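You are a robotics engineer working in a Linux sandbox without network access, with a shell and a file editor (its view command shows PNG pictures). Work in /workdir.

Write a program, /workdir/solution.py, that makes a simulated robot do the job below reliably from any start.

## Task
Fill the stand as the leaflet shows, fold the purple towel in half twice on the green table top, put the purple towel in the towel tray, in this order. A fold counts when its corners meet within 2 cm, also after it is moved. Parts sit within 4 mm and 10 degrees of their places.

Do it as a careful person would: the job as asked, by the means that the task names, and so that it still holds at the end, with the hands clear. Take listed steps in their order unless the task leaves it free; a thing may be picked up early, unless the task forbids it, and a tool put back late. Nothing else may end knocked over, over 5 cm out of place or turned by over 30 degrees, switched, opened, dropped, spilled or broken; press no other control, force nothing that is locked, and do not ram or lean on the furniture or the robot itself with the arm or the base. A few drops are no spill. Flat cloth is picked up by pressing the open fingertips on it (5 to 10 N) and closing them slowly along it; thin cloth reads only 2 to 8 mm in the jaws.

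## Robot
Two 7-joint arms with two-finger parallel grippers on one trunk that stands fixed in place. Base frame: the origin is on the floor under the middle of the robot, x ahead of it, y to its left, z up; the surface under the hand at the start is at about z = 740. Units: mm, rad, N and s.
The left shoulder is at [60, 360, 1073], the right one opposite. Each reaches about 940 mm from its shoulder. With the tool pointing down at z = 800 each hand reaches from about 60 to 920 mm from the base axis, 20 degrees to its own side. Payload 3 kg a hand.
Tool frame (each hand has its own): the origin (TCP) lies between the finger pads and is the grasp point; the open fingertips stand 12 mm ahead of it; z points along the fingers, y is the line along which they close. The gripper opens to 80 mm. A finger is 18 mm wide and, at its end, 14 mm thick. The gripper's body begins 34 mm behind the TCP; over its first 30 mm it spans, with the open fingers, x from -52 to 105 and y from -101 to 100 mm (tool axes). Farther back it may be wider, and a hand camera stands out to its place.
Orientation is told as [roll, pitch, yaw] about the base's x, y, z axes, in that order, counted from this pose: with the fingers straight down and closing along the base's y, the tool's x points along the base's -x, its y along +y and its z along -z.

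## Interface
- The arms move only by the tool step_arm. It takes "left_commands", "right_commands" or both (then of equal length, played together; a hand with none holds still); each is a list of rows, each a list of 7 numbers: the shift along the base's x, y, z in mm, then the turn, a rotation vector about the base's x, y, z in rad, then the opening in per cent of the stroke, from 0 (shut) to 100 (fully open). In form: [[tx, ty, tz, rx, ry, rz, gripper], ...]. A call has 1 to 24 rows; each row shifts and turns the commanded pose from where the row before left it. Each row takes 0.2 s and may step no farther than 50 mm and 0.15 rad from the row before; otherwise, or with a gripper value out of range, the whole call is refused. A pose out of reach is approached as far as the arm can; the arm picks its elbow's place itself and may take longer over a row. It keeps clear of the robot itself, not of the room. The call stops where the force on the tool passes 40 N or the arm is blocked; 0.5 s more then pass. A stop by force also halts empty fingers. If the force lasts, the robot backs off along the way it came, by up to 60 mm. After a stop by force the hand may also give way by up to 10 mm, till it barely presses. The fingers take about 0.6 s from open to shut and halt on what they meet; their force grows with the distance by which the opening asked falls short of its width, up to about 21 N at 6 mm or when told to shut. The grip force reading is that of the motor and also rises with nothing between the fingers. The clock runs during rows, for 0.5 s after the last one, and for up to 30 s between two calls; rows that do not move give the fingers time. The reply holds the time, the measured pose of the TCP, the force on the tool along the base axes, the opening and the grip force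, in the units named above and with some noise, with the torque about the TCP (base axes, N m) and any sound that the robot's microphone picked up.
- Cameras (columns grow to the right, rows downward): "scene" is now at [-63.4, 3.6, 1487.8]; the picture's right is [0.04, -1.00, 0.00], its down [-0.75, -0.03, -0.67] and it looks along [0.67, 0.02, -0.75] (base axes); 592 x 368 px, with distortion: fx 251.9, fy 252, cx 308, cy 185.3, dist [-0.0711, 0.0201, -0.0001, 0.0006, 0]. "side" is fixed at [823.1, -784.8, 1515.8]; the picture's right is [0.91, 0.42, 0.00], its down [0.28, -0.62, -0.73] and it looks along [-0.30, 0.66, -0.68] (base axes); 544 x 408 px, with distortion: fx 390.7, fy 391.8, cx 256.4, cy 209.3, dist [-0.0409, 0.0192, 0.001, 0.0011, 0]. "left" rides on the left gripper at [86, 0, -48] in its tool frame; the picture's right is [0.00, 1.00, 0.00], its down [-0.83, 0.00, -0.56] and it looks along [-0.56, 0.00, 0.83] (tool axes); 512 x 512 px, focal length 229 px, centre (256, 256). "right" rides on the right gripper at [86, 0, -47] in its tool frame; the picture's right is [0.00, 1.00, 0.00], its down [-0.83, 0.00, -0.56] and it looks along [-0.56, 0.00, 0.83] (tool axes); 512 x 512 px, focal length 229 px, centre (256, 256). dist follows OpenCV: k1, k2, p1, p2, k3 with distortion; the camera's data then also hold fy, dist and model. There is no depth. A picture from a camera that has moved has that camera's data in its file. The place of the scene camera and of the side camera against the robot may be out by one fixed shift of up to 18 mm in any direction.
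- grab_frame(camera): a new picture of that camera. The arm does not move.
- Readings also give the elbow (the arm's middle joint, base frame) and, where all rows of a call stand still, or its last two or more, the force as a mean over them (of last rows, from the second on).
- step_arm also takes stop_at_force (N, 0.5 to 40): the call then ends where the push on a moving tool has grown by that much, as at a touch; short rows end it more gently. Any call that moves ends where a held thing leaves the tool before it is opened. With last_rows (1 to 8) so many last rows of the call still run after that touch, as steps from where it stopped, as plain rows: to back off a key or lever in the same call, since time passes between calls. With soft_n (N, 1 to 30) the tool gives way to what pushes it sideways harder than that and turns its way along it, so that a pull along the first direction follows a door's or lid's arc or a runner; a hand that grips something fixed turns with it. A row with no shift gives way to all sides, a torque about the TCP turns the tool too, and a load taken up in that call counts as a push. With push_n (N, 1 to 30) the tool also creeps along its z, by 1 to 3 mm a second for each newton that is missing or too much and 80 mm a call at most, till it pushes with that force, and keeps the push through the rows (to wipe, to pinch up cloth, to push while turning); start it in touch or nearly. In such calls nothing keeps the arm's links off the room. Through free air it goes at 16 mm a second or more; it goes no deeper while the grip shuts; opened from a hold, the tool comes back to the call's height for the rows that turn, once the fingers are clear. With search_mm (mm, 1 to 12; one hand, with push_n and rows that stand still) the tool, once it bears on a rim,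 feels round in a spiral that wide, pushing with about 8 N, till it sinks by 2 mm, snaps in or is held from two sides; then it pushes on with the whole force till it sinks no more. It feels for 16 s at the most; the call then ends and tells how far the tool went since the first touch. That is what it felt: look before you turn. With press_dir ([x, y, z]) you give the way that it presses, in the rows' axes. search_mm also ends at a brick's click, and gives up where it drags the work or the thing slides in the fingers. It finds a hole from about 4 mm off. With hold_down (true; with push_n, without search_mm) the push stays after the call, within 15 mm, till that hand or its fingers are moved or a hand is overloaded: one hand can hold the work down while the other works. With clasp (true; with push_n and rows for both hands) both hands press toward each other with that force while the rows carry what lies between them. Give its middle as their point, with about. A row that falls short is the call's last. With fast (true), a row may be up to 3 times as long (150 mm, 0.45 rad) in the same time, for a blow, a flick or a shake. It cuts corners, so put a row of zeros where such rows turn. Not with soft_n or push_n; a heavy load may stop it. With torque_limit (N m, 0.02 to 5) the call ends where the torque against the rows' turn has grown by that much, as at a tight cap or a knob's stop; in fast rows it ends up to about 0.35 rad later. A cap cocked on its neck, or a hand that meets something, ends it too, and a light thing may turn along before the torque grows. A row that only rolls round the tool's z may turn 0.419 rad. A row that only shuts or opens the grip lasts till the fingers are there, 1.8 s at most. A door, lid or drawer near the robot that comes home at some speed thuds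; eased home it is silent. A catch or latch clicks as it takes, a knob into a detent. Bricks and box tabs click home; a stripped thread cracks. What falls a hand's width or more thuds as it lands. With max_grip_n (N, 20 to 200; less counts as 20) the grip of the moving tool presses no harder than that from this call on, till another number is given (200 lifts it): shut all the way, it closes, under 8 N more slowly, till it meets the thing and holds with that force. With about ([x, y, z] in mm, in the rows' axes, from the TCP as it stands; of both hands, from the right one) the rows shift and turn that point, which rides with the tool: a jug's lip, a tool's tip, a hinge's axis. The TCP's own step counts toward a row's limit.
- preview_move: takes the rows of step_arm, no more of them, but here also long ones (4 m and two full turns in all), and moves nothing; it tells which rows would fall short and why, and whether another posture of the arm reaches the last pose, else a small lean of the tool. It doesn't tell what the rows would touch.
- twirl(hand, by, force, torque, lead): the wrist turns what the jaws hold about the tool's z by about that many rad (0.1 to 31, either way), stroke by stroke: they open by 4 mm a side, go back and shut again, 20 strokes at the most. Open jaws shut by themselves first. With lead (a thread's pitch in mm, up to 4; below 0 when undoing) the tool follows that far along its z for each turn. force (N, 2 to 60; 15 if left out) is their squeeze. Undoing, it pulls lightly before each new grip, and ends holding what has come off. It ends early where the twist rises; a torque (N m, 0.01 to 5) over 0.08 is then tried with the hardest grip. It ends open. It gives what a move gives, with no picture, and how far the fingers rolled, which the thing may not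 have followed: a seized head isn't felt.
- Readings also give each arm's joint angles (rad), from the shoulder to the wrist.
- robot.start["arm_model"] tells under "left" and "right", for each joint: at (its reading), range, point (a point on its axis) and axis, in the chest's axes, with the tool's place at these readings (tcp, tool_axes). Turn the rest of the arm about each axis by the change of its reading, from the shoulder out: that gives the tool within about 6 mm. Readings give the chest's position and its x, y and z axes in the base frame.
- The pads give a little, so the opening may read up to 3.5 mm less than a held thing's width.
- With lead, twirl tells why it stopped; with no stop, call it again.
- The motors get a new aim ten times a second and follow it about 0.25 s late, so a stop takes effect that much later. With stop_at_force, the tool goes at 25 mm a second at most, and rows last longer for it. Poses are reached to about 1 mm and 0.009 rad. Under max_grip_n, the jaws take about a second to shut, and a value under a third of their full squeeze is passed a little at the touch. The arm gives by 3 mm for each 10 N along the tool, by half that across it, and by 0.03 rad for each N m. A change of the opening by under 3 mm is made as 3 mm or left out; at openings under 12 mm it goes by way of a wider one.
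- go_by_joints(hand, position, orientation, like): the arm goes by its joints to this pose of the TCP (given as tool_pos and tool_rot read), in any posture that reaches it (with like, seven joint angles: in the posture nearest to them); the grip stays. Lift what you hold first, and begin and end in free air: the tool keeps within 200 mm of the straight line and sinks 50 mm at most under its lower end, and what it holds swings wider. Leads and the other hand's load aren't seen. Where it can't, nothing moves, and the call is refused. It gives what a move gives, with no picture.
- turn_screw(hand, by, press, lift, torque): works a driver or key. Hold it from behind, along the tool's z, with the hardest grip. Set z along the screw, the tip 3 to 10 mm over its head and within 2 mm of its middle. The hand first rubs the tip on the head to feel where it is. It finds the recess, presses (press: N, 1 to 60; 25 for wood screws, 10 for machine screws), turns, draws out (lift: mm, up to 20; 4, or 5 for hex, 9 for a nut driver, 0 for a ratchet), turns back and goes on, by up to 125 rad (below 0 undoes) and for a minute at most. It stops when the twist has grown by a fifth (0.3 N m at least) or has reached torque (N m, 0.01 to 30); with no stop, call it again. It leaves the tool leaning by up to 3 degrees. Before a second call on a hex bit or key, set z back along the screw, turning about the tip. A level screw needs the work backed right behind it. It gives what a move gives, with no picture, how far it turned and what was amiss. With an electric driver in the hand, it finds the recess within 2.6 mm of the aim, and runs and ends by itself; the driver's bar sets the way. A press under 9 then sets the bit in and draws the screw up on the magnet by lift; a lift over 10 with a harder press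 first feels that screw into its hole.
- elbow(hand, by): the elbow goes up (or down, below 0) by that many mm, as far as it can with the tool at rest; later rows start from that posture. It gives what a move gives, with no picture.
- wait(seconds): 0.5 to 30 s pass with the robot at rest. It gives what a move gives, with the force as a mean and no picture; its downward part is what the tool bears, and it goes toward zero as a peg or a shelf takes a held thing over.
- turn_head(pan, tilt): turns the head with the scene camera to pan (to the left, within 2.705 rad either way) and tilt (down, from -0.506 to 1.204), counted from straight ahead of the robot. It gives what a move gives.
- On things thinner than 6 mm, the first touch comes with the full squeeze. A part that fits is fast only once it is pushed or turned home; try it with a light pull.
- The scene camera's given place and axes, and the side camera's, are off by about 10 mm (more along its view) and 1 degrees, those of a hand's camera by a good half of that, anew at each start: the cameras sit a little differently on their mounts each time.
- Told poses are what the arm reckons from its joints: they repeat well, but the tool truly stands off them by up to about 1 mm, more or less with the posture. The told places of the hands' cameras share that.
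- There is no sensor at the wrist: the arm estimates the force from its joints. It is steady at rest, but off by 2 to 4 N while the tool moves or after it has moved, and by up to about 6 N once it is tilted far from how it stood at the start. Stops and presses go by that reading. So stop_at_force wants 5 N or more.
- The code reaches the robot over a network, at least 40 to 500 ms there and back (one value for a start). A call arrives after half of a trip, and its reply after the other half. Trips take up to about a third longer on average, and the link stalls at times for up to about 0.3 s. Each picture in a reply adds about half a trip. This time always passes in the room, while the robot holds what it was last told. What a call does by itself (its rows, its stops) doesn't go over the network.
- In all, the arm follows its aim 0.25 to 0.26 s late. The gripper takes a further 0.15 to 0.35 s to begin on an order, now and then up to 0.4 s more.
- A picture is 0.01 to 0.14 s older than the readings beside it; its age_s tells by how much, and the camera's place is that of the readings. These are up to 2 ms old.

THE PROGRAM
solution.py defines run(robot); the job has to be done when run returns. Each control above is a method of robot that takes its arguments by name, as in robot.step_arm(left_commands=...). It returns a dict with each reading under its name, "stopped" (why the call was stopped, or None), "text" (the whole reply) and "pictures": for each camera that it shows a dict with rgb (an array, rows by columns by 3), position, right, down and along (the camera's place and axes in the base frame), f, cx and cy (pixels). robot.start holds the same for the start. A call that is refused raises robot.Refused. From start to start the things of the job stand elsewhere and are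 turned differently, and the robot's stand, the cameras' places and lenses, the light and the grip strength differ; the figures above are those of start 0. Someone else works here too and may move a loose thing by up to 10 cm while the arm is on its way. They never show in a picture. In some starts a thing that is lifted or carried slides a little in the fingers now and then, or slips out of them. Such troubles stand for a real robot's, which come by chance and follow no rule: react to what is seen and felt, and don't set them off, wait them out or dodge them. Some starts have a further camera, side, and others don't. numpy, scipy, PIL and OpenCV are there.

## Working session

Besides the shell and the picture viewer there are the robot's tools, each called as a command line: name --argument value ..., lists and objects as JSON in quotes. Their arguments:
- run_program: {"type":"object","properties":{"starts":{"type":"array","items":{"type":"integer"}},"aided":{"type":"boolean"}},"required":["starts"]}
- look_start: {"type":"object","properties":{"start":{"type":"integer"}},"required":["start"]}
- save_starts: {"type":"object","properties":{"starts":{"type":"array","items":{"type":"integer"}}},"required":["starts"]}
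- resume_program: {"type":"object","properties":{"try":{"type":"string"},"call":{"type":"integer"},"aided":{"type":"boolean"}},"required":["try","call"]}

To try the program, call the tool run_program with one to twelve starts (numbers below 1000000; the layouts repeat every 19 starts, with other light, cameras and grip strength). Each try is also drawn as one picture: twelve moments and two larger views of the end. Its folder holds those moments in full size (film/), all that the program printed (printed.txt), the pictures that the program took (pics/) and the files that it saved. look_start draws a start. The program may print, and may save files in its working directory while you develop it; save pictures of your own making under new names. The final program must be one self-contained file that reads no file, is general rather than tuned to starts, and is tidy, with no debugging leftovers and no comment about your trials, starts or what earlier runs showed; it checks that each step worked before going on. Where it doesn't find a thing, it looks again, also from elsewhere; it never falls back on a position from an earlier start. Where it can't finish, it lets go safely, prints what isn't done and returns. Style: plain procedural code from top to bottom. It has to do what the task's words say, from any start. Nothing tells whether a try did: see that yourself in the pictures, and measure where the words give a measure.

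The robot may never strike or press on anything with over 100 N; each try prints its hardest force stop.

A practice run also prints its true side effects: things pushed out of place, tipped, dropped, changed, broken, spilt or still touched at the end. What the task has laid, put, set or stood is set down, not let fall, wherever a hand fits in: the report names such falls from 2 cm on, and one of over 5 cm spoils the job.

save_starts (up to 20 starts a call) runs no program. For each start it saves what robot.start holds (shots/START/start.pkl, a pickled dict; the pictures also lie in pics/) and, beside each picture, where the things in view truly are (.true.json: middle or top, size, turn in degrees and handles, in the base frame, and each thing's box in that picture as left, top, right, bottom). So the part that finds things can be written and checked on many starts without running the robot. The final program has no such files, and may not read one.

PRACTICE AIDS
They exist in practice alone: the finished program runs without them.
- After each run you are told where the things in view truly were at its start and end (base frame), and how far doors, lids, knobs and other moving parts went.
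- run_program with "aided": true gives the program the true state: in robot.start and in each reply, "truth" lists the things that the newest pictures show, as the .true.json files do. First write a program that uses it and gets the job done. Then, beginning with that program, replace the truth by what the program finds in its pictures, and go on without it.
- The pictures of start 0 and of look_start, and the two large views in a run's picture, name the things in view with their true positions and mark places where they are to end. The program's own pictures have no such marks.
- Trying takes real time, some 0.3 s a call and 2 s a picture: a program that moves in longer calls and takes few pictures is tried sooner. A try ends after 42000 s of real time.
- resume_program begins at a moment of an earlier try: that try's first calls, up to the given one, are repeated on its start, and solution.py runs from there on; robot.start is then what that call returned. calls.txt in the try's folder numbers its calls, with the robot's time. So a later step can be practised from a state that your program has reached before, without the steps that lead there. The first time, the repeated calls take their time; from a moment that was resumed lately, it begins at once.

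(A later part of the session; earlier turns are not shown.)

```bash
cd /workdir && cat src/p2_see.py
```

```text
# ---------------------------------------------------------------- pictures

# A pixel's tone is log(red / green), log(blue / green) and log(green), counted from the table's.
GREEN, WHITE, WOOD, PINK, PURPLE, ORANGE, YELLOW, BLUE, GREY = (1 << bit for bit in range(9))
PALETTE = {GREEN: (0.0, 0.0), WHITE: (0.17, 0.07), WOOD: (0.38, -0.30), PINK: (0.45, 0.15),
           PURPLE: (0.45, 0.48), ORANGE: (0.74, -0.64), YELLOW: (0.29, -0.90), BLUE: (-0.32, 0.48)}
ANY = 511
# Mixes of red, green and blue that grow across an edge.
BRIGHTER, DARKER, LESS_RED, LESS_PALE = (0.6, 0.4, 0.0), (-0.7, -0.3, 0.0), (-1.0, 1.0, 0.0), (0.0, -0.5, -0.5)


def table_tone(bot, view, tone):
    """The table's tone in this view. A camera's first view tells it by the greenest pixels ahead of the robot."""
    if view.hand not in bot.table_tone:
        ahead = tone[inside(table_points(view), np.array([650, 0, 0]), 230, 550) & (tone[..., 2] > 3.8)]
        bot.table_tone[view.hand] = np.median(ahead[ahead[:, 0] < np.percentile(ahead[:, 0], 50)], axis=0)
    sparse, found = tone[::4, ::4].reshape(-1, 3), bot.table_tone[view.hand]
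    for _ in range(2):
        alike = sparse[np.all(np.abs(sparse - found) < (0.08, 0.1, 1.0), axis=1)]
        found = np.median(alike, axis=0) if len(alike) > 600 else found
    return found


def read_picture(bot, hand, picture):
    rgb = cv2.GaussianBlur(np.asarray(picture["rgb"], np.float32), (0, 0), 0.7)
    pose, half_gap = tool_pose(bot, hand), finger_gap(bot, hand) / 2
    own_outline = np.array([(12, half_gap, 15), (-10, half_gap - 3, 12), (25, 0, -34)]) @ tool_axes(pose).T + pose[:3]
    view = SimpleNamespace(hand=hand, rgb=rgb, own_outline=own_outline, focal=float(picture["f"]),
                           centre=np.array([picture["cx"], picture["cy"]], float) - 0.5,
                           told_origin=np.array(picture["position"], float),
                           told_axes=np.array([picture[k] for k in ("right", "down", "along")], float))
    correct_view(view, bot.mount_error[hand])
    red, green, blue = np.log(rgb + 6).transpose(2, 0, 1)
    tone = np.dstack([red - green, blue - green, green])
    view.tone = tone - table_tone(bot, view, tone)
    distances = [(view.tone[..., 0] - a) ** 2 + (view.tone[..., 1] - b) ** 2 for a, b in PALETTE.values()]
    view.colour = np.array(list(PALETTE), np.uint16)[np.argmin(distances, axis=0)]
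    view.colour[(view.colour == WHITE) & (view.tone[..., 2] < -0.35)] = GREY
    return view


def correct_view(view, error):
    """Apply the mount error of the camera: a shift in mm and a turn in mrad, in its own axes."""
    view.origin = view.told_origin + error[:3] @ view.told_axes
    view.axes = Rotation.from_rotvec(error[3:] / 1000).as_matrix() @ view.told_axes
    return view


def look(bot, hand):
    return read_picture(bot, hand, bot.robot.grab_frame(camera=hand)["pictures"][hand])


def project(view, points):
    local = (points - view.origin) @ view.axes.T
    return view.focal * local[..., :2] / np.maximum(local[..., 2:], 1e-3) + view.centre


def in_sight(view, pixels):
    """Which pixels lie in the picture, clear of the hand's own fingers and body."""
    fingertip, pad, body = project(view, view.own_outline)
    aside = np.abs(pixels[..., 0] - view.centre[0])
    last_row = np.where(aside < pad[0] - view.centre[0] - abs(body[0] - view.centre[0]),
                        min(body[1], 2 * view.centre[1] - 1), fingertip[1] - 4)
    return (aside < view.centre[0] - 1) & (pixels[..., 1] >= 1) & (pixels[..., 1] <= last_row)


def colours_at(view, points):
    """The colour seen toward each point; 0 where the point is not in sight."""
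    pixels = project(view, points)
    seen = in_sight(view, pixels)
    index = np.where(seen[..., None], pixels + 0.5, 0).astype(int)
    return view.colour[index[..., 1], index[..., 0]] * seen


def sample(view, layer, points):
    """A layer of the view toward the points; not a number where they are out of sight."""
    pixels = project(view, points)
    values = map_coordinates(layer, [pixels[..., 1], pixels[..., 0]], order=1, mode="nearest")
    return np.where(in_sight(view, pixels), values, np.nan)


def table_points(view, z=TABLE):
    """For each pixel, the x and y at which its ray comes down to this height."""
    rows, columns = np.indices(view.rgb.shape[:2])
    rays = at_height((np.dstack([columns, rows]) - view.centre) / view.focal, 1.0) @ view.axes
    return view.origin[:2] + rays[..., :2] * (z - view.origin[2]) / np.minimum(rays[..., 2:], -1e-3)


def viewpoint(target, yaw, pitch, distance, right=0.0, down=-0.2):
    """The tool pose whose camera has the target at this distance and place in the picture."""
    pose = pose_at((0, 0), 0, yaw, pitch)
    ray = unit(np.array([-0.56 - 0.83 * down, right, 0.83 - 0.56 * down]))
    pose[:3] = target - tool_axes(pose) @ (CAMERA_IN_TOOL + distance * ray)
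    return pose


# ---------------------------------------------------------------- shapes of the things

def circle(radius, z, count, centre=(0, 0)):
    """Points of a level circle and their outward normals."""
    normals = at_height(heading(np.arange(count) * 2 * np.pi / count).T, 0)
    return at_height(centre, TABLE + z) + radius * normals, normals


def rectangle(x0, x1, y0, y1, z, count, sides=range(4)):
    """Points on the sides of a level rectangle and their outward normals."""
    corners = np.array([(x1, y0), (x1, y1), (x0, y1), (x0, y0), (x1, y0)], float)
    shares = np.linspace(0.12, 0.88, count)[:, None]
    points = [corners[i] + shares * (corners[i + 1] - corners[i]) for i in sides]
    normals = [np.tile(heading(i * np.pi / 2), (count, 1)) for i in sides]
    return at_height(np.vstack(points), TABLE + z), at_height(np.vstack(normals), 0)


def facing_up(points):
    points = np.atleast_2d(np.array(points, float))
    return points, np.tile([0.0, 0.0, 1.0], (len(points), 1))


def surface(patches, turns=0.0):
    """A thing's look: points, normals and the colours they may show, and the turns to try."""
    return SimpleNamespace(points=np.vstack([p for (p, _), _ in patches]),
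                           normals=np.vstack([n for (_, n), _ in patches]),
                           colours=np.concatenate([[c] * len(p) for (p, _), c in patches]).astype(np.uint16),
                           turns=np.atleast_1d(turns))


def outline(inner=(), outer=()):
    """A thing's edges: points, normals and the mix that grows outward across each.

    An outer edge counts only where the wall under it is hidden.
    """
    pieces = [*inner, *outer]
    points = np.vstack([p for (p, _), _ in pieces])
    return SimpleNamespace(points=points, normals=np.vstack([n for (_, n), _ in pieces]),
                           mixes=np.vstack([[mix] * len(p) for (p, _), mix in pieces]),
                           inner=np.arange(len(points)) < sum(len(p) for (p, _), _ in inner))


def column(radius, height):
    """Points all over an upright cylinder."""
    return np.vstack([circle(radius, z, int(radius) + 4)[0] for z in np.arange(height, 0, -14)])


ALL_ROUND = np.arange(-np.pi, np.pi, np.pi / 24)
HALF_ROUND = ALL_ROUND[12:36]
STAND_TOP = TABLE + 22
STAND_FLOOR = TABLE + 6
BEAKER_HOLE = (0.0, 63.5)
BOTTLE_HOLES = {ORANGE: (-43.0, -6.5), BLUE: (0.0, -6.5), YELLOW: (43.0, -6.5)}
SOAP_DISH = (0.0, -65.3)

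STAND = SimpleNamespace(
    name="stand",
    look=surface([(facing_up(lattice([0, -56, -28, 28, 56], [22, 30], [STAND_TOP])), WOOD),
                  (facing_up(lattice([-56, -38, 38, 56], [50, 70, 90], [STAND_TOP])), WOOD),
                  (facing_up(lattice([-56, -20, 20, 56], [-55, -72, -90], [STAND_FLOOR])), WOOD | PINK),
                  (facing_up(circle(5, 17, 8, BOTTLE_HOLES[BLUE])[0]), BLUE | GREY | WHITE),
                  (facing_up(rectangle(-76, 76, -109, 109, 12, 7)[0]), ANY - WOOD)], ALL_ROUND),
    edges=outline(inner=[(circle(25.7, 22, 36, BEAKER_HOLE), BRIGHTER),
                         *((circle(14.4, 22, 20, hole), BRIGHTER) for hole in BOTTLE_HOLES.values()),
                         (rectangle(-34.4, 34.4, -88.8, -41.7, 14, 8), BRIGHTER)],
                  outer=[(rectangle(-64, 64, -34, 97.5, 22, 16, range(3)), LESS_RED)]),
    hull=np.vstack([lattice(np.linspace(-64, 64, 12), np.linspace(-34, 98, 12), [STAND_TOP]),
                    rectangle(-38, 38, -92, -38, 14, 9)[0], rectangle(-64, 64, -98, -34, 6, 12)[0]]))

TRAY_FLOOR = TABLE + 4
TRAY = SimpleNamespace(
    name="tray",
    look=surface([(facing_up(lattice([0, -60, 60], [0, -100, 100], [TRAY_FLOOR])), WHITE | GREY | PURPLE),
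                  (facing_up(rectangle(-100, 100, -140, 140, 15, 8)[0]), WHITE | GREY),
                  (facing_up(rectangle(-122, 122, -162, 162, 15, 8)[0]), GREEN | PURPLE)], HALF_ROUND),
    edges=outline(outer=[(rectangle(-110, 110, -150, 150, 25, 30), DARKER)]),
    hull=np.vstack([rectangle(-110, 110, -150, 150, 25, 20)[0], lattice([-108, 108], [-148, 148], [TABLE + 25])]))


def on_leaflet(across, up):
    """Points of the leaning leaflet, from the middle of its lower edge."""
    spots = lattice(across, up)
    return np.c_[0.47 * spots[:, 1], spots[:, 0], TABLE + 0.88 * spots[:, 1]]


LEAFLET = SimpleNamespace(
    name="leaflet",
    look=surface([(facing_up(on_leaflet(np.linspace(-200, 200, 20), [7])), WHITE),
                  (facing_up(on_leaflet([-202, 202], [20, 40, 70, 100, 140, 180, 230, 280])), WHITE),
                  (facing_up(lattice([-8], np.linspace(-200, 200, 20), [TABLE])), GREEN),
                  (facing_up(lattice([0, 5, 10], [-220, 220], [TABLE])), GREEN)], np.linspace(-0.5, 0.5, 11)),
    hull=np.vstack([on_leaflet(np.linspace(-212, 212, 29), np.linspace(0, 302, 21)),
                    lattice(np.linspace(0, 195, 14), [-212, 212], [TABLE + 5])]))


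def make_stance(look, edges, hull, grip_height, holds, tipping=None, tight_holds=()):
    """One way in which a part can rest.

    A hold is the hand's turn against the part, its offset and the width between the fingers. Tipping turns
    the part toward its first stance: the hand's lean before and after, and its height then.
    """
    return SimpleNamespace(look=look, edges=edges, hull=hull, height=hull[:, 2].max() - TABLE, grip_height=grip_height,
                           holds=holds, tipping=tipping, tight_holds=tight_holds)


def round_part(name, hint, upright, lying, edges, hull, width, grip_height, seat):
    """A part that stands on a round foot. When it lies, its top points along its x."""
    height, radius = hull[:, 2].max() - TABLE, width / 2
    laid_hull = np.c_[hull[:, 2] - TABLE - height / 2, hull[:, 1], TABLE + radius - hull[:, 0]]
    return SimpleNamespace(name=name, hint=hint, seat=seat, stances=[
        make_stance(upright, edges, hull, grip_height, [(0.0, 0.0, width)]),
        make_stance(lying, None, laid_hull, radius + 3.5,
                    [(np.pi, height / 2 - grip_height, width), *((turn, 0.0, width) for turn in (0.0, np.pi))],
                    (-0.35, np.pi / 2 - 0.35, grip_height), [(turn, 0.0, height) for turn in (np.pi / 2, -np.pi / 2)])])


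def bottle(name, colour):
    cap = np.vstack([[0, 0, TABLE + 76], circle(5.5, 76, 8)[0]])
    hint = surface([(facing_up(circle(10, z, 6)[0]), colour) for z in (6, 13, 52)])
    upright = surface([(facing_up(cap), WHITE), (facing_up(circle(12, 56, 12)[0]), colour),
                       (circle(13.3, 8, 12), colour), (circle(13.3, 34, 8), WHITE | GREY),
                       (facing_up(circle(17, 76, 8)[0]), ANY - WHITE)])
    lying = surface([(facing_up(lattice([-6, 4, -14, 28, 35], [0, -5, 5], [TABLE + 23])), WHITE | GREY),
                     (facing_up(lattice([-35, -28, -22, 14, 18], [0, -8, 8], [TABLE + 24])), colour),
                     (facing_up(rectangle(-43, 43, -18, 18, 13, 4)[0]), ANY - colour - WHITE)], ALL_ROUND)
    return round_part(name, hint, upright, lying, outline(outer=[(circle(9, 76, 28), LESS_PALE)]),
                      np.vstack([column(13.5, 60), circle(9, 76, 12)[0]]), 27.0, 50.0, BOTTLE_HOLES[colour])


def beaker():
    hint = surface([(facing_up(circle(radius, 35, 10)[0]), WHITE | GREY) for radius in (14, 21)])
    upright = surface([(facing_up(circle(24.2, 75, 20)[0]), WHITE), (facing_up(circle(9, 75, 8)[0]), GREY | GREEN),
                       (facing_up(circle(15, 75, 8)[0]), GREY | WHITE), (circle(25, 40, 8), WHITE | GREY),
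                       (facing_up(circle(33, 75, 16)[0]), GREEN | GREY | PURPLE | WOOD)])
    lying = surface([(facing_up(lattice([0, -17, 17, -34, 34], [0, -15, 15], [TABLE + 46])), WHITE),
                     (facing_up(rectangle(-42, 42, -30, 30, 35, 5)[0]), GREEN | PURPLE | WOOD)], HALF_ROUND)
    edges = outline(inner=[(circle(22.8, 75, 36), BRIGHTER)], outer=[(circle(26.2, 75, 36), DARKER)])
    return round_part("beaker", hint, upright, lying, edges, column(25.7, 75), 51.0, 56.0, BEAKER_HOLE)


def soap_stance(length, width, height, tipping=None):
    x, y = length / 2, width / 2
    look = surface([(facing_up(lattice([0, 5 - x, x - 5], [0, 5 - y, y - 5], [TABLE + height])), PINK),
                    (facing_up(rectangle(4 - x, x - 4, 4 - y, y - 4, height, 4)[0]), PINK),
                    (facing_up(rectangle(-x - 7, x + 7, -y - 7, y + 7, height - 11, 4)[0]), ANY - PINK)], HALF_ROUND)
    holds = [(turn, offset, length) for offset in (0.0, -7.0) for turn in (np.pi / 2, -np.pi / 2)]
    return make_stance(look, outline(outer=[(rectangle(-x, x, -y, y, height - 4, 12), LESS_RED)]),
                       lattice(np.linspace(-x, x, 7), np.linspace(-y, y, 5), [TABLE + height]), max(23.0, height - 14),
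                       holds + [(0.0, 0.0, width), (np.pi, 0.0, width)], tipping)


def soap():
    return SimpleNamespace(name="soap", hint=surface([(facing_up(circle(14, 20, 12)[0]), PINK)]), seat=SOAP_DISH,
                           stances=[soap_stance(64, 42, 22), soap_stance(64, 22, 42, (-0.25, 0.8, 23.0))])


def leaflet_parts():
    """The parts, in the order of the leaflet's steps."""
    return [beaker(), bottle("shampoo", ORANGE), bottle("bath foam", BLUE), bottle("lotion", YELLOW), soap()]


# ---------------------------------------------------------------- finding things

def likeness(views, shape, spots, yaw, lift=0.0):
    """For each spot, the share of the shape's points in sight that show their colour there."""
    normals = turned(shape.normals, yaw)
    points = turned(shape.points, yaw)[None] + at_height(spots, lift)[:, None]
    hits, seen = np.zeros(len(spots)), np.zeros(len(spots))
    for view in views:
        colours = colours_at(view, points)
        colours[np.einsum("spk,pk->sp", view.origin - points, normals) <= 0] = 0
        hits += np.count_nonzero(colours & shape.colours, axis=1)
        seen += np.count_nonzero(colours, axis=1)
    return hits / np.maximum(seen, 0.6 * len(shape.points))


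def find(views, shape, spots, spacing, lift=0.0):
    """The place among the spots where the shape fits the views best, and its likeness."""
    if len(shape.turns) > 1:
        middles = at_height(spots, shape.points[0, 2] + lift)
        spots = spots[np.any([colours_at(view, middles) > GREEN for view in views], axis=0)]
    if not len(spots):
        return np.zeros(3), 0.0
    scores = np.array([likeness(views, shape, spots, yaw, lift) for yaw in shape.turns])
    turn, spot = np.unravel_index(scores.argmax(), scores.shape)
    steps = np.linspace(-1.5, 1.5, 9)
    turns = shape.turns[turn] + (steps * 0.09 if len(shape.turns) > 1 else np.zeros(1))
    spots = spots[spot] + lattice(steps * spacing, steps * spacing)
    scores = np.array([likeness(views, shape, spots, yaw, lift) for yaw in turns])
    turn, spot = np.nonzero(scores >= scores.max() - 0.02)
    return np.r_[spots[spot].mean(axis=0), turns[turn].mean()], scores.max()


def spots_round(xy, reach, spacing):
    steps = np.arange(-reach, reach + 1, spacing)
    return np.asarray(xy[:2]) + lattice(steps, steps)


def trace_edges(view, edges, place, reach, lift=0.0):
    """Where the edges show in the view: which were found, their pixels and normals there."""
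    points = placed(edges.points, place) + [0, 0, lift]
    normals = turned(edges.normals, place[2])
    pixels = project(view, points)
    along = project(view, points + np.cross(normals, [0, 0, 1])) - pixels
    across = along[:, ::-1] * [-1, 1] / np.linalg.norm(along, axis=1, keepdims=True)
    across *= np.sign(np.sum((project(view, points + normals) - pixels) * across, axis=1, keepdims=True))
    offsets = np.arange(-reach - 1, reach + 1.01, 0.5)
    probes = pixels[:, None] + across[:, None] * offsets[:, None]
    values = sum(map_coordinates(view.rgb[..., k], [probes[..., 1], probes[..., 0]], order=1, mode="nearest")
                 * edges.mixes[:, k:k + 1] for k in range(3))
    slope = values[:, 2:] - values[:, :-2]
    peak = np.argmax(slope[:, 1:-1], axis=1) + 1
    before, best, after = (slope[np.arange(len(peak)), peak + k] for k in (-1, 0, 1))
    shift = offsets[peak + 1] + np.clip((before - after) / np.minimum(before - 2 * best + after, -1e-6), -2, 2) / 4
    wall_hidden = np.sum((view.origin - points) * normals, axis=1) < 0
    found = (best > 3) & in_sight(view, pixels) & (edges.inner | wall_hidden)
    return found, (pixels + across * shift[:, None])[found], across[found]


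def edge_errors(view, edges, place, lift, traced):
    found, pixels, across = traced
    return np.sum((project(view, placed(edges.points[found], place) + [0, 0, lift]) - pixels) * across, axis=1)


def fit_edges(view, edges, place, lift=0.0, loose_height=False):
    """The place refined on the edges in the view, the height shift, and the share of edges that agree."""
    guess = np.r_[place, lift]
    stiffness = np.array([0.01, 0.01, 0.5, 0.02 if loose_height else 100.0])
    for reach in (9, 6, 3, 2):
        traced = trace_edges(view, edges, guess[:3], reach, guess[3])
        if traced[0].sum() < 12:
            return place, lift, 0.0
        start = np.r_[guess[:3], lift]
        guess = least_squares(lambda v: np.r_[edge_errors(view, edges, v[:3], v[3], traced), (v - start) * stiffness],
                              guess, loss="cauchy", f_scale=reach / 5, x_scale=[1, 1, 0.01, 1]).x
    agree = np.abs(edge_errors(view, edges, guess[:3], guess[3], traced)) < 0.85
    return guess[:3], guess[3], agree.sum() / len(edges.points)


def calibrate(bot, views, thing):
    """Find how a hand's camera truly sits, from its views of a thing; tells whether that worked."""
    def errors(values):
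        misses = [edge_errors(correct_view(view, values[4:]), thing.edges, values[:3], values[3], edges)
                  for view, edges in traced]
        return np.concatenate(misses + [values[4:] * (0.06, 0.06, 0.02, 0.03, 0.03, 0.03), values[3:4]])

    values = np.r_[thing.place, np.zeros(7)]
    for lifts, reach in (((0, -10, 10, -20, 20), 32), ((0,), 8)):
        traced = []
        for view in views:
            rough = [(*find([view], thing.look, spots_round(values, reach, 8), 6, lift), lift) for lift in lifts]
            place, _, lift = max(rough, key=lambda found: found[1])
            place, lift, agree = fit_edges(view, thing.edges, place, lift, loose_height=True)
            place[2] = near_angle(place[2], thing.place[2], np.pi)
            if agree > 0.3:
                traced.append((view, trace_edges(view, thing.edges, place, 2, lift)))
        if len(traced) < 4:
            return False
        values = least_squares(errors, values, loss="soft_l1", f_scale=0.5).x
        values = least_squares(errors, values, loss="cauchy", f_scale=0.4).x
        views = [correct_view(view, values[4:]) for view in views]
    if np.median(np.abs(errors(values))) > 0.35:
        return False
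    thing.place, bot.mount_error[views[0].hand] = values[:3], values[4:]
    return True
```

```bash
cd /workdir && cat src/p3_stand.py
```

```text
# ---------------------------------------------------------------- the table and what is on it

SURVEYS = (((380, 330), (560, 210)), ((340, 480), (480, 300), (640, 200)), ((420, 220), (600, 400)))


def survey(bot, spots):
    """Pictures of the whole table, from both hands."""
    views = []
    for x, y in spots:
        travel(bot, {hand: pose_at((x, y * SIDE[hand]), 1130, 0.0, 0.15) for hand in HANDS}, opening=STROKE)
        views += [look(bot, hand) for hand in HANDS]
    return views


def find_table(views):
    """The lowest and highest x and y of the green top."""
    xs, ys = np.arange(100, 1100, 8), np.arange(-1000, 1000, 8)
    spots = at_height(lattice(xs, ys), TABLE)
    green = np.any([colours_at(view, spots) == GREEN for view in views], axis=0).reshape(len(xs), len(ys))
    green = cv2.morphologyEx(green.astype(np.uint8), cv2.MORPH_OPEN, np.ones((5, 5), np.uint8))
    top = spots[largest_patch(green).ravel(), :2]
    return np.percentile(top, [0.1, 99.9], axis=0) if len(top) else None


def largest_patch(mask):
    count, labels, stats, _ = cv2.connectedComponentsWithStats(mask.astype(np.uint8))
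    return labels == 1 + np.argmax(stats[1:, cv2.CC_STAT_AREA]) if count > 1 else labels > 0


def inside(spots, place, half_x, half_y):
    """Which spots lie in a rectangle about the place."""
    return np.all(np.abs(turned(spots - place[:2], -place[2])) < (half_x, half_y), axis=-1)


def table_spots(scene, spacing, margin=0.0):
    (x0, y0), (x1, y1) = scene.table
    return lattice(np.arange(x0 + margin, x1 - margin, spacing), np.arange(y0 + margin, y1 - margin, spacing))


def open_spots(scene, spacing, margin=0.0):
    """Spots of the table off the stand, the tray and the leaflet."""
    spots = table_spots(scene, spacing, margin)
    behind_edge = placed([150, 0], scene.leaflet.place)
    return spots[~(inside(spots, scene.stand.place, 64 + margin, 98 + margin)
                   | inside(spots, scene.tray.place, 110 + margin, 150 + margin)
                   | inside(spots, np.r_[behind_edge, scene.leaflet.place[2]], 150 + margin, 210 + margin))]


def find_furnishings(scene, views):
    """Note where the table, the stand, the tray and the leaflet are; tells whether all were seen."""
    scene.table = find_table(views)
    if scene.table is None:
        return False
    spots = table_spots(scene, 10)
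    for thing, least, size in ((scene.tray, 0.75, (130, 170)), (scene.stand, 0.7, (70, 100)),
                               (scene.leaflet, 0.7, (0, 0))):
        thing.place, score = find(views, thing.look, spots, 10)
        if score < least:
            return False
        spots = spots[~inside(spots, thing.place, *size)]
    return True


def find_loose_parts(scene, views):
    """Note roughly where the parts are that aren't in the stand yet."""
    for view in views:
        points = table_points(view)
        view.colour[np.any((points < scene.table[0] + 12) | (points > scene.table[1] - 12), axis=-1)] = 0
        for thing in (scene.leaflet, scene.tray):
            hull = placed(thing.hull, thing.place)
            pixels = project(view, hull[(hull - view.origin) @ view.axes[2] > 50])
            if len(pixels):
                cv2.fillConvexPoly(view.colour, cv2.convexHull(pixels.astype(np.int32)), 0)
    spots = open_spots(scene, 6, 10)
    for part in scene.parts:
        if not part.seated:
            place, score = find(views, part.hint, spots, 6)
            part.place, part.lift = place if score > 0.1 else None, 0.0
    spots = at_height(open_spots(scene, 12), TABLE + 20)
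    colours = np.array([colours_at(view, spots) for view in views])
    scene.towel = spots[2 * np.sum(colours == PURPLE, axis=0) > np.count_nonzero(colours, axis=0)]


def obstacles(scene, *without):
    """Points on the things that a hand has to keep clear of, and on the wall behind the table."""
    wall = lattice([scene.table[1, 0]], np.arange(-700, 701, 40), TABLE + np.arange(20, 341, 40))
    hulls = [(thing, thing.hull) for thing in (scene.stand, scene.tray, scene.leaflet)]
    hulls += [(part, part.stance.hull + [0, 0, part.lift]) for part in scene.parts]
    return np.vstack([wall] + [placed(hull, thing.place) for thing, hull in hulls
                               if thing.place is not None and not any(thing is other for other in without)])


def clearance(pose, gap, points):
    """The least distance of the hand from the points; below 0 where they meet."""
    local = (points - pose[:3]) @ tool_axes(pose)
    local[:, 1] = np.abs(local[:, 1])
    boxes = np.array([[(-9, gap / 2, -6), (9, gap / 2 + 16, 12)], [(-11, gap / 2, -34), (11, gap / 2 + 25, -6)],
                      [(-26, -103, -110), (26, 103, -34)], [(-54, -19, -100), (110, 19, -42)],
                      [(-46, -98, -156), (46, 98, -100)], [(-70, -70, -280), (70, 70, -150)]])
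    beyond = np.maximum(boxes[:, :1] - local, local - boxes[:, 1:])
    return (np.linalg.norm(np.maximum(beyond, 0), axis=2) + np.minimum(beyond.max(axis=2), 0)).min(initial=np.inf)


def can_take(hand, pose):
    """Whether the pose lies within the hand's reach and the turn of its wrist."""
    return reach_margin(hand, pose) > 0 and abs(pose[3] - middle_yaw(hand, pose)) < 2.6


def calibration_poses(scene, hand, thing, distance):
    """Free poses from which the hand's camera sees the thing in many ways."""
    target, points = at_height(thing.place[:2], STAND_TOP), obstacles(scene)
    poses = []
    for turn, pitch, nearer in ((1.7, 0.4, 0.92), (0.8, 0.0, 1.0), (0.0, 0.55, 0.83), (-0.8, 0.0, 1.0),
                                (-1.6, 0.55, 0.72), (-2.3, 0.1, 1.0)):
        yaw = middle_yaw(hand, target) + SIDE[hand] * turn
        tries = [viewpoint(target, yaw, pitch * share, distance * (1 + (nearer - 1) * share))
                 for share in (1.0, 0.6, 0.3)]
        poses += [pose for pose in tries if can_take(hand, pose) and clearance(pose, STROKE, points) > 35
                  and pose[2] > TRAVEL - 10][:1]
    return poses


def calibrate_cameras(bot, scene):
    """Calibrate the left camera on the stand and the right one on the tray."""
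    targets = {"left": (scene.stand, 240), "right": (scene.tray, 340)}
    poses = {hand: calibration_poses(scene, hand, *target) for hand, target in targets.items()}
    views = {hand: [] for hand in targets}
    while any(poses.values()):
        goals = {hand: poses[hand].pop() for hand in poses if poses[hand]}
        travel(bot, goals, level=TABLE + 190)
        for hand in goals:
            views[hand].append(look(bot, hand))
    return all([calibrate(bot, views[hand], thing) for hand, (thing, _) in targets.items()])


def look_round(bot, scene):
    """Find everything on the table and calibrate the cameras."""
    for spots in SURVEYS:
        views = survey(bot, spots)
        if find_furnishings(scene, views):
            if calibrate_cameras(bot, scene):
                views = [correct_view(view, bot.mount_error[view.hand]) for view in views]
                scene.table = find_table(views)
                scene.leaflet.place = find(views, LEAFLET.look, spots_round(scene.leaflet.place, 30, 5), 5)[0]
                find_loose_parts(scene, views)
                return
    raise Unfinished("the stand, the tray and the leaflet were not all found")


# ---------------------------------------------------------------- filling the stand

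SEAT_DEPTH = STAND_FLOOR - TABLE
CARRY_LIFT = 96.0
LEANS = (0.0, 0.14, -0.14, 0.28, -0.28, 0.52, -0.52)


def seat_of(scene, part):
    return np.r_[placed(part.seat, scene.stand.place), scene.stand.place[2]]


def note_place(scene, thing, place):
    """Note a thing's new place; the parts in the stand go with it."""
    thing.place = place
    for part in scene.parts:
        if part.seated:
            part.place = seat_of(scene, part)


def follow_furnishings(scene, views):
    """Note where the views show that the tray or the stand has been moved."""
    views = [SimpleNamespace(**{**vars(view), "colour": view.colour * (view.colour != PURPLE)}) for view in views]
    for thing in (scene.tray, scene.stand):
        still_there = likeness(views, thing.look, thing.place[None, :2], thing.place[2])[0]
        if still_there < 0.7:
            place, score = find(views, thing.look, spots_round(thing.place, 120, 10), 10)
            if score > max(0.75, still_there + 0.2):
                note_place(scene, thing, place)


def is_round(part):
    return len(part.stance.look.turns) == 1


def rate_holds(place, turns, grip, gap, points):
    """The poses of the hand with this grip on a part at the place, turned in these ways, the best first.

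    A grip is the hand's turn against the part, its lean, its offset and its height over the table.
    """
    grip_turn, lean, offset, height = grip
    points = points[np.linalg.norm(points[:, :2] - place[:2], axis=1) < 330]
    holds = []
    for turn in turns:
        yaw = wrist_yaw("left", place, place[2] + turn + grip_turn)
        pose = pose_at(place[:2] + offset * heading(yaw), TABLE + height, yaw, lean)
        if can_take("left", pose) and can_take("left", raised(pose, CARRY_LIFT)):
            room = clearance(pose, gap, points)
            worth = min(room, 8) + 0.2 * min(room, 20) - 0.5 * abs(yaw - middle_yaw("left", pose))
            if room > 2:
                holds.append(SimpleNamespace(worth=worth, pose=pose, place=place + [0, 0, turn]))
    return sorted(holds, key=lambda hold: -hold.worth)


def free_spot(scene, part):
    """An open place in easy reach of the left hand, turned so that the part is easy to take there.

    Places where a part was set down before come last.
    """
    spots = open_spots(scene, 20, 60)
    spots = spots[np.abs(np.linalg.norm(spots - shoulder("left")[:2], axis=1) - 480) < 140]
    points = np.vstack([obstacles(scene, part)[::3], scene.towel])[:, :2]
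    room = np.linalg.norm(spots[:, None] - points, axis=2).min(axis=1)
    uses = np.sum(np.linalg.norm(spots[:, None] - scene.used_spots, axis=2) < 70, axis=1)
    spot = spots[np.argmax(np.minimum(room, 150) - 50 * uses - 0.05 * np.linalg.norm(spots - part.place[:2], axis=1))]
    return np.r_[spot, middle_yaw("left", spot) - part.stance.holds[0][0]]


def plan_moves(scene, part, aim, holds):
    """Ways to "seat" the part, or to "tip" or "shift" it onto a free spot, the best first."""
    stance, any_turn = part.stance, ALL_ROUND[::2]
    at_pick = np.vstack([obstacles(scene, part), scene.towel[:0] if aim == "shift" else scene.towel])
    at_goal = obstacles(scene, part, scene.stand) if aim == "seat" else np.vstack([at_pick, scene.towel])
    goal = seat_of(scene, part) if aim == "seat" else free_spot(scene, part)
    goal_turns = (any_turn if is_round(part) or aim == "tip" else
                  (0.0, np.pi) if aim == "seat" else np.linspace(-1.3, 1.3, 9))
    plans = []
    for (turn, offset, width), lean in product(holds, stance.tipping[:1] if aim == "tip" else LEANS):
        height = stance.grip_height + 3 * abs(np.sin(lean))
        grip = (turn, lean, offset, height)
        goal_grip = ((turn, stance.tipping[1], 0.0, stance.tipping[2]) if aim == "tip" else
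                     (turn, lean, offset, height + SEAT_DEPTH * (aim == "seat")))
        picks = rate_holds(part.place, any_turn if is_round(part) else (0.0,), (turn, lean, offset, height + part.lift),
                           min(width + 24, STROKE), at_pick)
        puts = rate_holds(goal, goal_turns, goal_grip, min(width + 8, STROKE), at_goal) if picks else []
        plans += [SimpleNamespace(part=part, aim=aim, pick=picks[0].pose, put=put.pose, place=put.place, grip=grip,
                                  width=width, worth=picks[0].worth + put.worth - 12 * abs(lean) - 0.1 * abs(offset))
                  for put in (puts[::2] if aim == "tip" else puts[:1])]
    return sorted(plans, key=lambda plan: -plan.worth)


def neighbours(scene, part, within):
    """The other loose parts that are near this one."""
    return [other for other in scene.parts if other is not part and not other.seated and other.place is not None
            and np.linalg.norm(other.place[:2] - part.place[:2]) < within]


def choose_move(bot, scene, part):
    """The best move that the arm can follow: toward the part's seat, or else one that makes room for that."""
    stance = part.stance
    tipping_holds = stance.holds[:2 if part.name == "soap" else 1]
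    options = [(part, "tip", tipping_holds) if stance.tipping else (part, "seat", stance.holds),
               (part, "shift", stance.holds),
               *((other, "shift", other.stance.holds) for other in neighbours(scene, part, 95)),
               (part, "shift", stance.tight_holds)]
    for option in options:
        for plan in plan_moves(scene, *option)[:12]:
            over_pick, over_put = raised(plan.pick, CARRY_LIFT), raised(plan.put, CARRY_LIFT)
            if can_follow(bot, {"left": [over_pick, plan.pick, over_pick, over_put, plan.put]}):
                return plan
    raise Unfinished(f"the {part.name} is out of reach")


def camera_over(target, pose, height):
    """The pose shifted so that the camera is this high straight above the target."""
    return np.r_[target + [0, 0, height] - tool_axes(pose) @ CAMERA_IN_TOOL, pose[3:]]


def look_down(bot, scene, target, yaws):
    """A picture from straight above the target, with the first of the yaws that fits; None if none does."""
    points = obstacles(scene)
    poses = [camera_over(target, pose_at(target, 0, wrist_yaw("left", target, yaw), pitch), 135)
             for pitch in (0.0, 0.3) for yaw in yaws]
    poses = [at_level(pose, max(pose[2], TRAVEL - 25)) for pose in poses]
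    poses = [pose for pose in poses if can_take("left", pose) and clearance(pose, STROKE, points) > 15]
    return look(bot, "left") if poses and travel(bot, {"left": poses[0]}, opening=STROKE) else None


def measure_part(view, part, reach=45):
    """Note how and exactly where the part is, near where it was last seen; tells whether it is there."""
    fits = []
    for stance in part.stances[:1] if part.seated else part.stances:
        place, score = find([view], stance.look, spots_round(part.place, reach, 3), 3, part.lift)
        agree = 0.4 * (score > 0.86)
        if stance.edges:
            place, _, agree = fit_edges(view, stance.edges, place, part.lift)
        if score > 0.68 and agree > 0.35:
            fits.append((score + agree / 3, stance, place))
    if fits:
        _, part.stance, part.place = max(fits, key=lambda fit: fit[0])
    return bool(fits)


def inspect_part(bot, scene, part, reach=45):
    """Look at the part from straight above and measure it and its neighbours; tells whether it is there."""
    for _ in range(2):
        target = at_height(part.place[:2], TABLE + part.stances[0].height + part.lift)
        view = look_down(bot, scene, target, tool_pose(bot, "left")[3] + np.array([0, 0.6, -0.6, 1.2, -1.2, 2, -2, 3]))
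        if not (view and measure_part(view, part, reach)):
            return False
        if np.linalg.norm(part.place[:2] - target[:2]) < 15:
            break
    for other in () if part.seated else neighbours(scene, part, 110):
        measure_part(view, other, 18)
    return True


def find_mouth(bot, scene, beaker):
    """Look at both ends of the lying beaker and note the darker one as its top."""
    shades = []
    for yaw in beaker.place[2] + np.array([0, np.pi]):
        end = at_height(beaker.place[:2] + 37 * heading(yaw), TABLE + beaker.lift + 25)
        view = look_down(bot, scene, end + np.r_[105 * heading(yaw), 0], yaw + np.pi + np.array([1, -1, 0, 1.4, -1.4]))
        disc = end + turned(lattice([0], [-9, 0, 9], [-3, 4, 11]), yaw)
        shades.append(np.median(sample(view, view.tone[..., 2], disc)) if view else np.nan)
    ahead, behind = np.nan_to_num(shades, nan=-0.45)
    beaker.place[2] += np.pi * (behind < ahead)


def found_on_stand(bot, scene, part):
    """Look for the part on top of the stand and in its hollows."""
    for lift in (STAND_TOP - TABLE, SEAT_DEPTH + 3):
        part.place, part.lift = scene.stand.place, lift
        if inspect_part(bot, scene, part, 96) and inside(part.place[:2], scene.stand.place, 64, 98):
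            return True
    part.place, part.lift = None, 0.0
    return False


def locate_part(bot, scene, part):
    """Find the part anew and measure it."""
    for spots in ((), *SURVEYS):
        if spots:
            views = survey(bot, spots)
            follow_furnishings(scene, views)
            find_loose_parts(scene, views)
            park(bot, ["right"])
        if part.place is not None and inspect_part(bot, scene, part) or spots and found_on_stand(bot, scene, part):
            if part.name == "beaker" and part.stance.tipping:
                find_mouth(bot, scene, part)
            return
    raise Unfinished(f"the {part.name} was not found")


def settle(bot, hand, pose):
    """Bring the hand to the pose as exactly as it goes."""
    for _ in range(2):
        if not arrived(bot, hand, pose, 0.7):
            move(bot, {hand: pose})


def has_part(bot, plan):
    """Whether the fingers are shut on the part; after a stop they are given time to close."""
    if bot.opening["left"]:
        return False
    if bot.reply["stopped"]:
        set_fingers(bot, ["left"], [0])
    return abs(finger_gap(bot, "left") - plan.width + 1.5) < 5


def let_go(bot, plan):
    set_fingers(bot, ["left"], [min(plan.width + 8, STROKE)] * 2)
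    pose = tool_pose(bot, "left")
    move(bot, {"left": at_level(pose, max(pose[2], TRAVEL))}, step=30)


def pick_part(bot, plan):
    """Take the part, if it still is where it was measured, and lift it."""
    part = plan.part
    above = at_level(plan.pick, TABLE + part.lift + part.stance.height + 25)
    if not travel(bot, {"left": above}, opening=min(plan.width + 24, STROKE)):
        return False
    scores = likeness([look(bot, "left")], part.stance.look, spots_round(part.place, 21, 3), part.place[2], part.lift)
    if scores[len(scores) // 2] < max(0.4, 0.7 * scores.max()):
        return False
    if move(bot, {"left": plan.pick}, stop_at_force=9):
        settle(bot, "left", plan.pick)
    if tool_pose(bot, "left")[2] < plan.pick[2] + (14 if part.lift else 3):
        set_fingers(bot, ["left"], [min(plan.width + 4, STROKE), 0], max_grip_n=20)
    if has_part(bot, plan):
        move(bot, {"left": raised(plan.pick, CARRY_LIFT)}, step=30)
        part.lift = 0.0
    if has_part(bot, plan):
        return True
    let_go(bot, plan)
    return False


def measure_stand(bot, scene, pose):
    """Look at the stand with the hand turned and raised as in the pose; tells whether it is there."""
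    over = at_level(camera_over(at_height(scene.stand.place[:2], STAND_TOP), pose, 0), pose[2])
    over[:2] -= 45 * heading(pose[3])
    points = obstacles(scene)
    for share in (1.0, 0.7, 0.4, 0.0):
        goal = pose + share * (over - pose)
        if can_take("left", goal) and clearance(goal, STROKE, points) > 10:
            break
    move(bot, {"left": goal}, step=30)
    view = look(bot, "left")
    for reach in (0, 130):
        place = find([view], STAND.look, spots_round(scene.stand.place, reach, 8), 8)[0] if reach else scene.stand.place
        place, _, agree = fit_edges(view, STAND.edges, place)
        if agree > 0.25:
            note_place(scene, scene.stand, place)
            return True
    return False


def insert_part(bot, scene, plan):
    """Carry the held part to its seat and set it in; tells whether it went down into it."""
    planned_for = scene.stand.place
    if not (measure_stand(bot, scene, raised(plan.put, CARRY_LIFT - SEAT_DEPTH)) and has_part(bot, plan)):
        return False
    home = plan.put + [0, 0, 0, near_angle(scene.stand.place[2] - planned_for[2], 0.0), 0, 0]
    home[:2] = placed(turned(plan.put[:2] - planned_for[:2], -planned_for[2]), scene.stand.place)
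    over_rim = raised(home, STAND_TOP - STAND_FLOOR + 17)
    move(bot, {"left": [raised(home, CARRY_LIFT - SEAT_DEPTH), over_rim]}, step=25)
    if not has_part(bot, plan):
        return False
    settle(bot, "left", over_rim)
    move(bot, {"left": raised(home, -1)}, step=4, stop_at_force=6)
    if has_part(bot, plan) and tool_pose(bot, "left")[2] > home[2] + 4:
        send(bot, {"left": [[0.0] * 7] * 4}, push_n=7, search_mm=5)
    return tool_pose(bot, "left")[2] < home[2] + 11


def set_down(bot, plan, pose):
    """Carry the held part to the pose on the table and leave it there."""
    now = tool_pose(bot, "left")
    level = max(now[2], pose[2] + CARRY_LIFT)
    if move(bot, {"left": [at_level(now, level), at_level(pose, level), raised(pose, 25)]}, step=25):
        move(bot, {"left": raised(pose, -5)}, step=5, stop_at_force=6)
    let_go(bot, plan)


def sits_in_stand(bot, scene, part):
    """Look whether the part sits in its place; before a second look the stand is measured anew."""
    for again in (False, True):
        if again:
            measure_stand(bot, scene, at_level(tool_pose(bot, "left"), TABLE + 150))
        part.place, part.stance, part.seated, part.lift = seat_of(scene, part), part.stances[0], True, SEAT_DEPTH
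        if inspect_part(bot, scene, part) and np.linalg.norm(part.place[:2] - seat_of(scene, part)[:2]) < 4:
            return True
    part.place, part.seated, part.lift = None, False, 0.0
    return False


def seat_part(bot, scene, part):
    """Put one part in its place in the stand and see that it sits there."""
    for _ in range(20):
        locate_part(bot, scene, part)
        plan = choose_move(bot, scene, part)
        if not pick_part(bot, plan):
            continue
        if plan.aim != "seat":
            set_down(bot, plan, plan.put)
            plan.part.place, scene.used_spots = plan.place, np.vstack([scene.used_spots, plan.place[:2]])
        elif insert_part(bot, scene, plan):
            let_go(bot, plan)
            if sits_in_stand(bot, scene, part):
                return
        elif has_part(bot, plan):
            aside = rate_holds(free_spot(scene, part), ALL_ROUND, plan.grip, plan.width + 8, obstacles(scene, part))
            set_down(bot, plan, aside[0].pose if aside else plan.pick)
            part.place = aside[0].place if aside else part.place
        else:
            let_go(bot, plan)
            part.place = None
    raise Unfinished(f"the {part.name} is not in the stand")


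def fill_stand(bot, scene):
    """Seat the parts in their order; those seated before are looked at once more."""
    park(bot, ["right"])
    for part in scene.parts:
        if not (part.seated and sits_in_stand(bot, scene, part)):
            seat_part(bot, scene, part)
```

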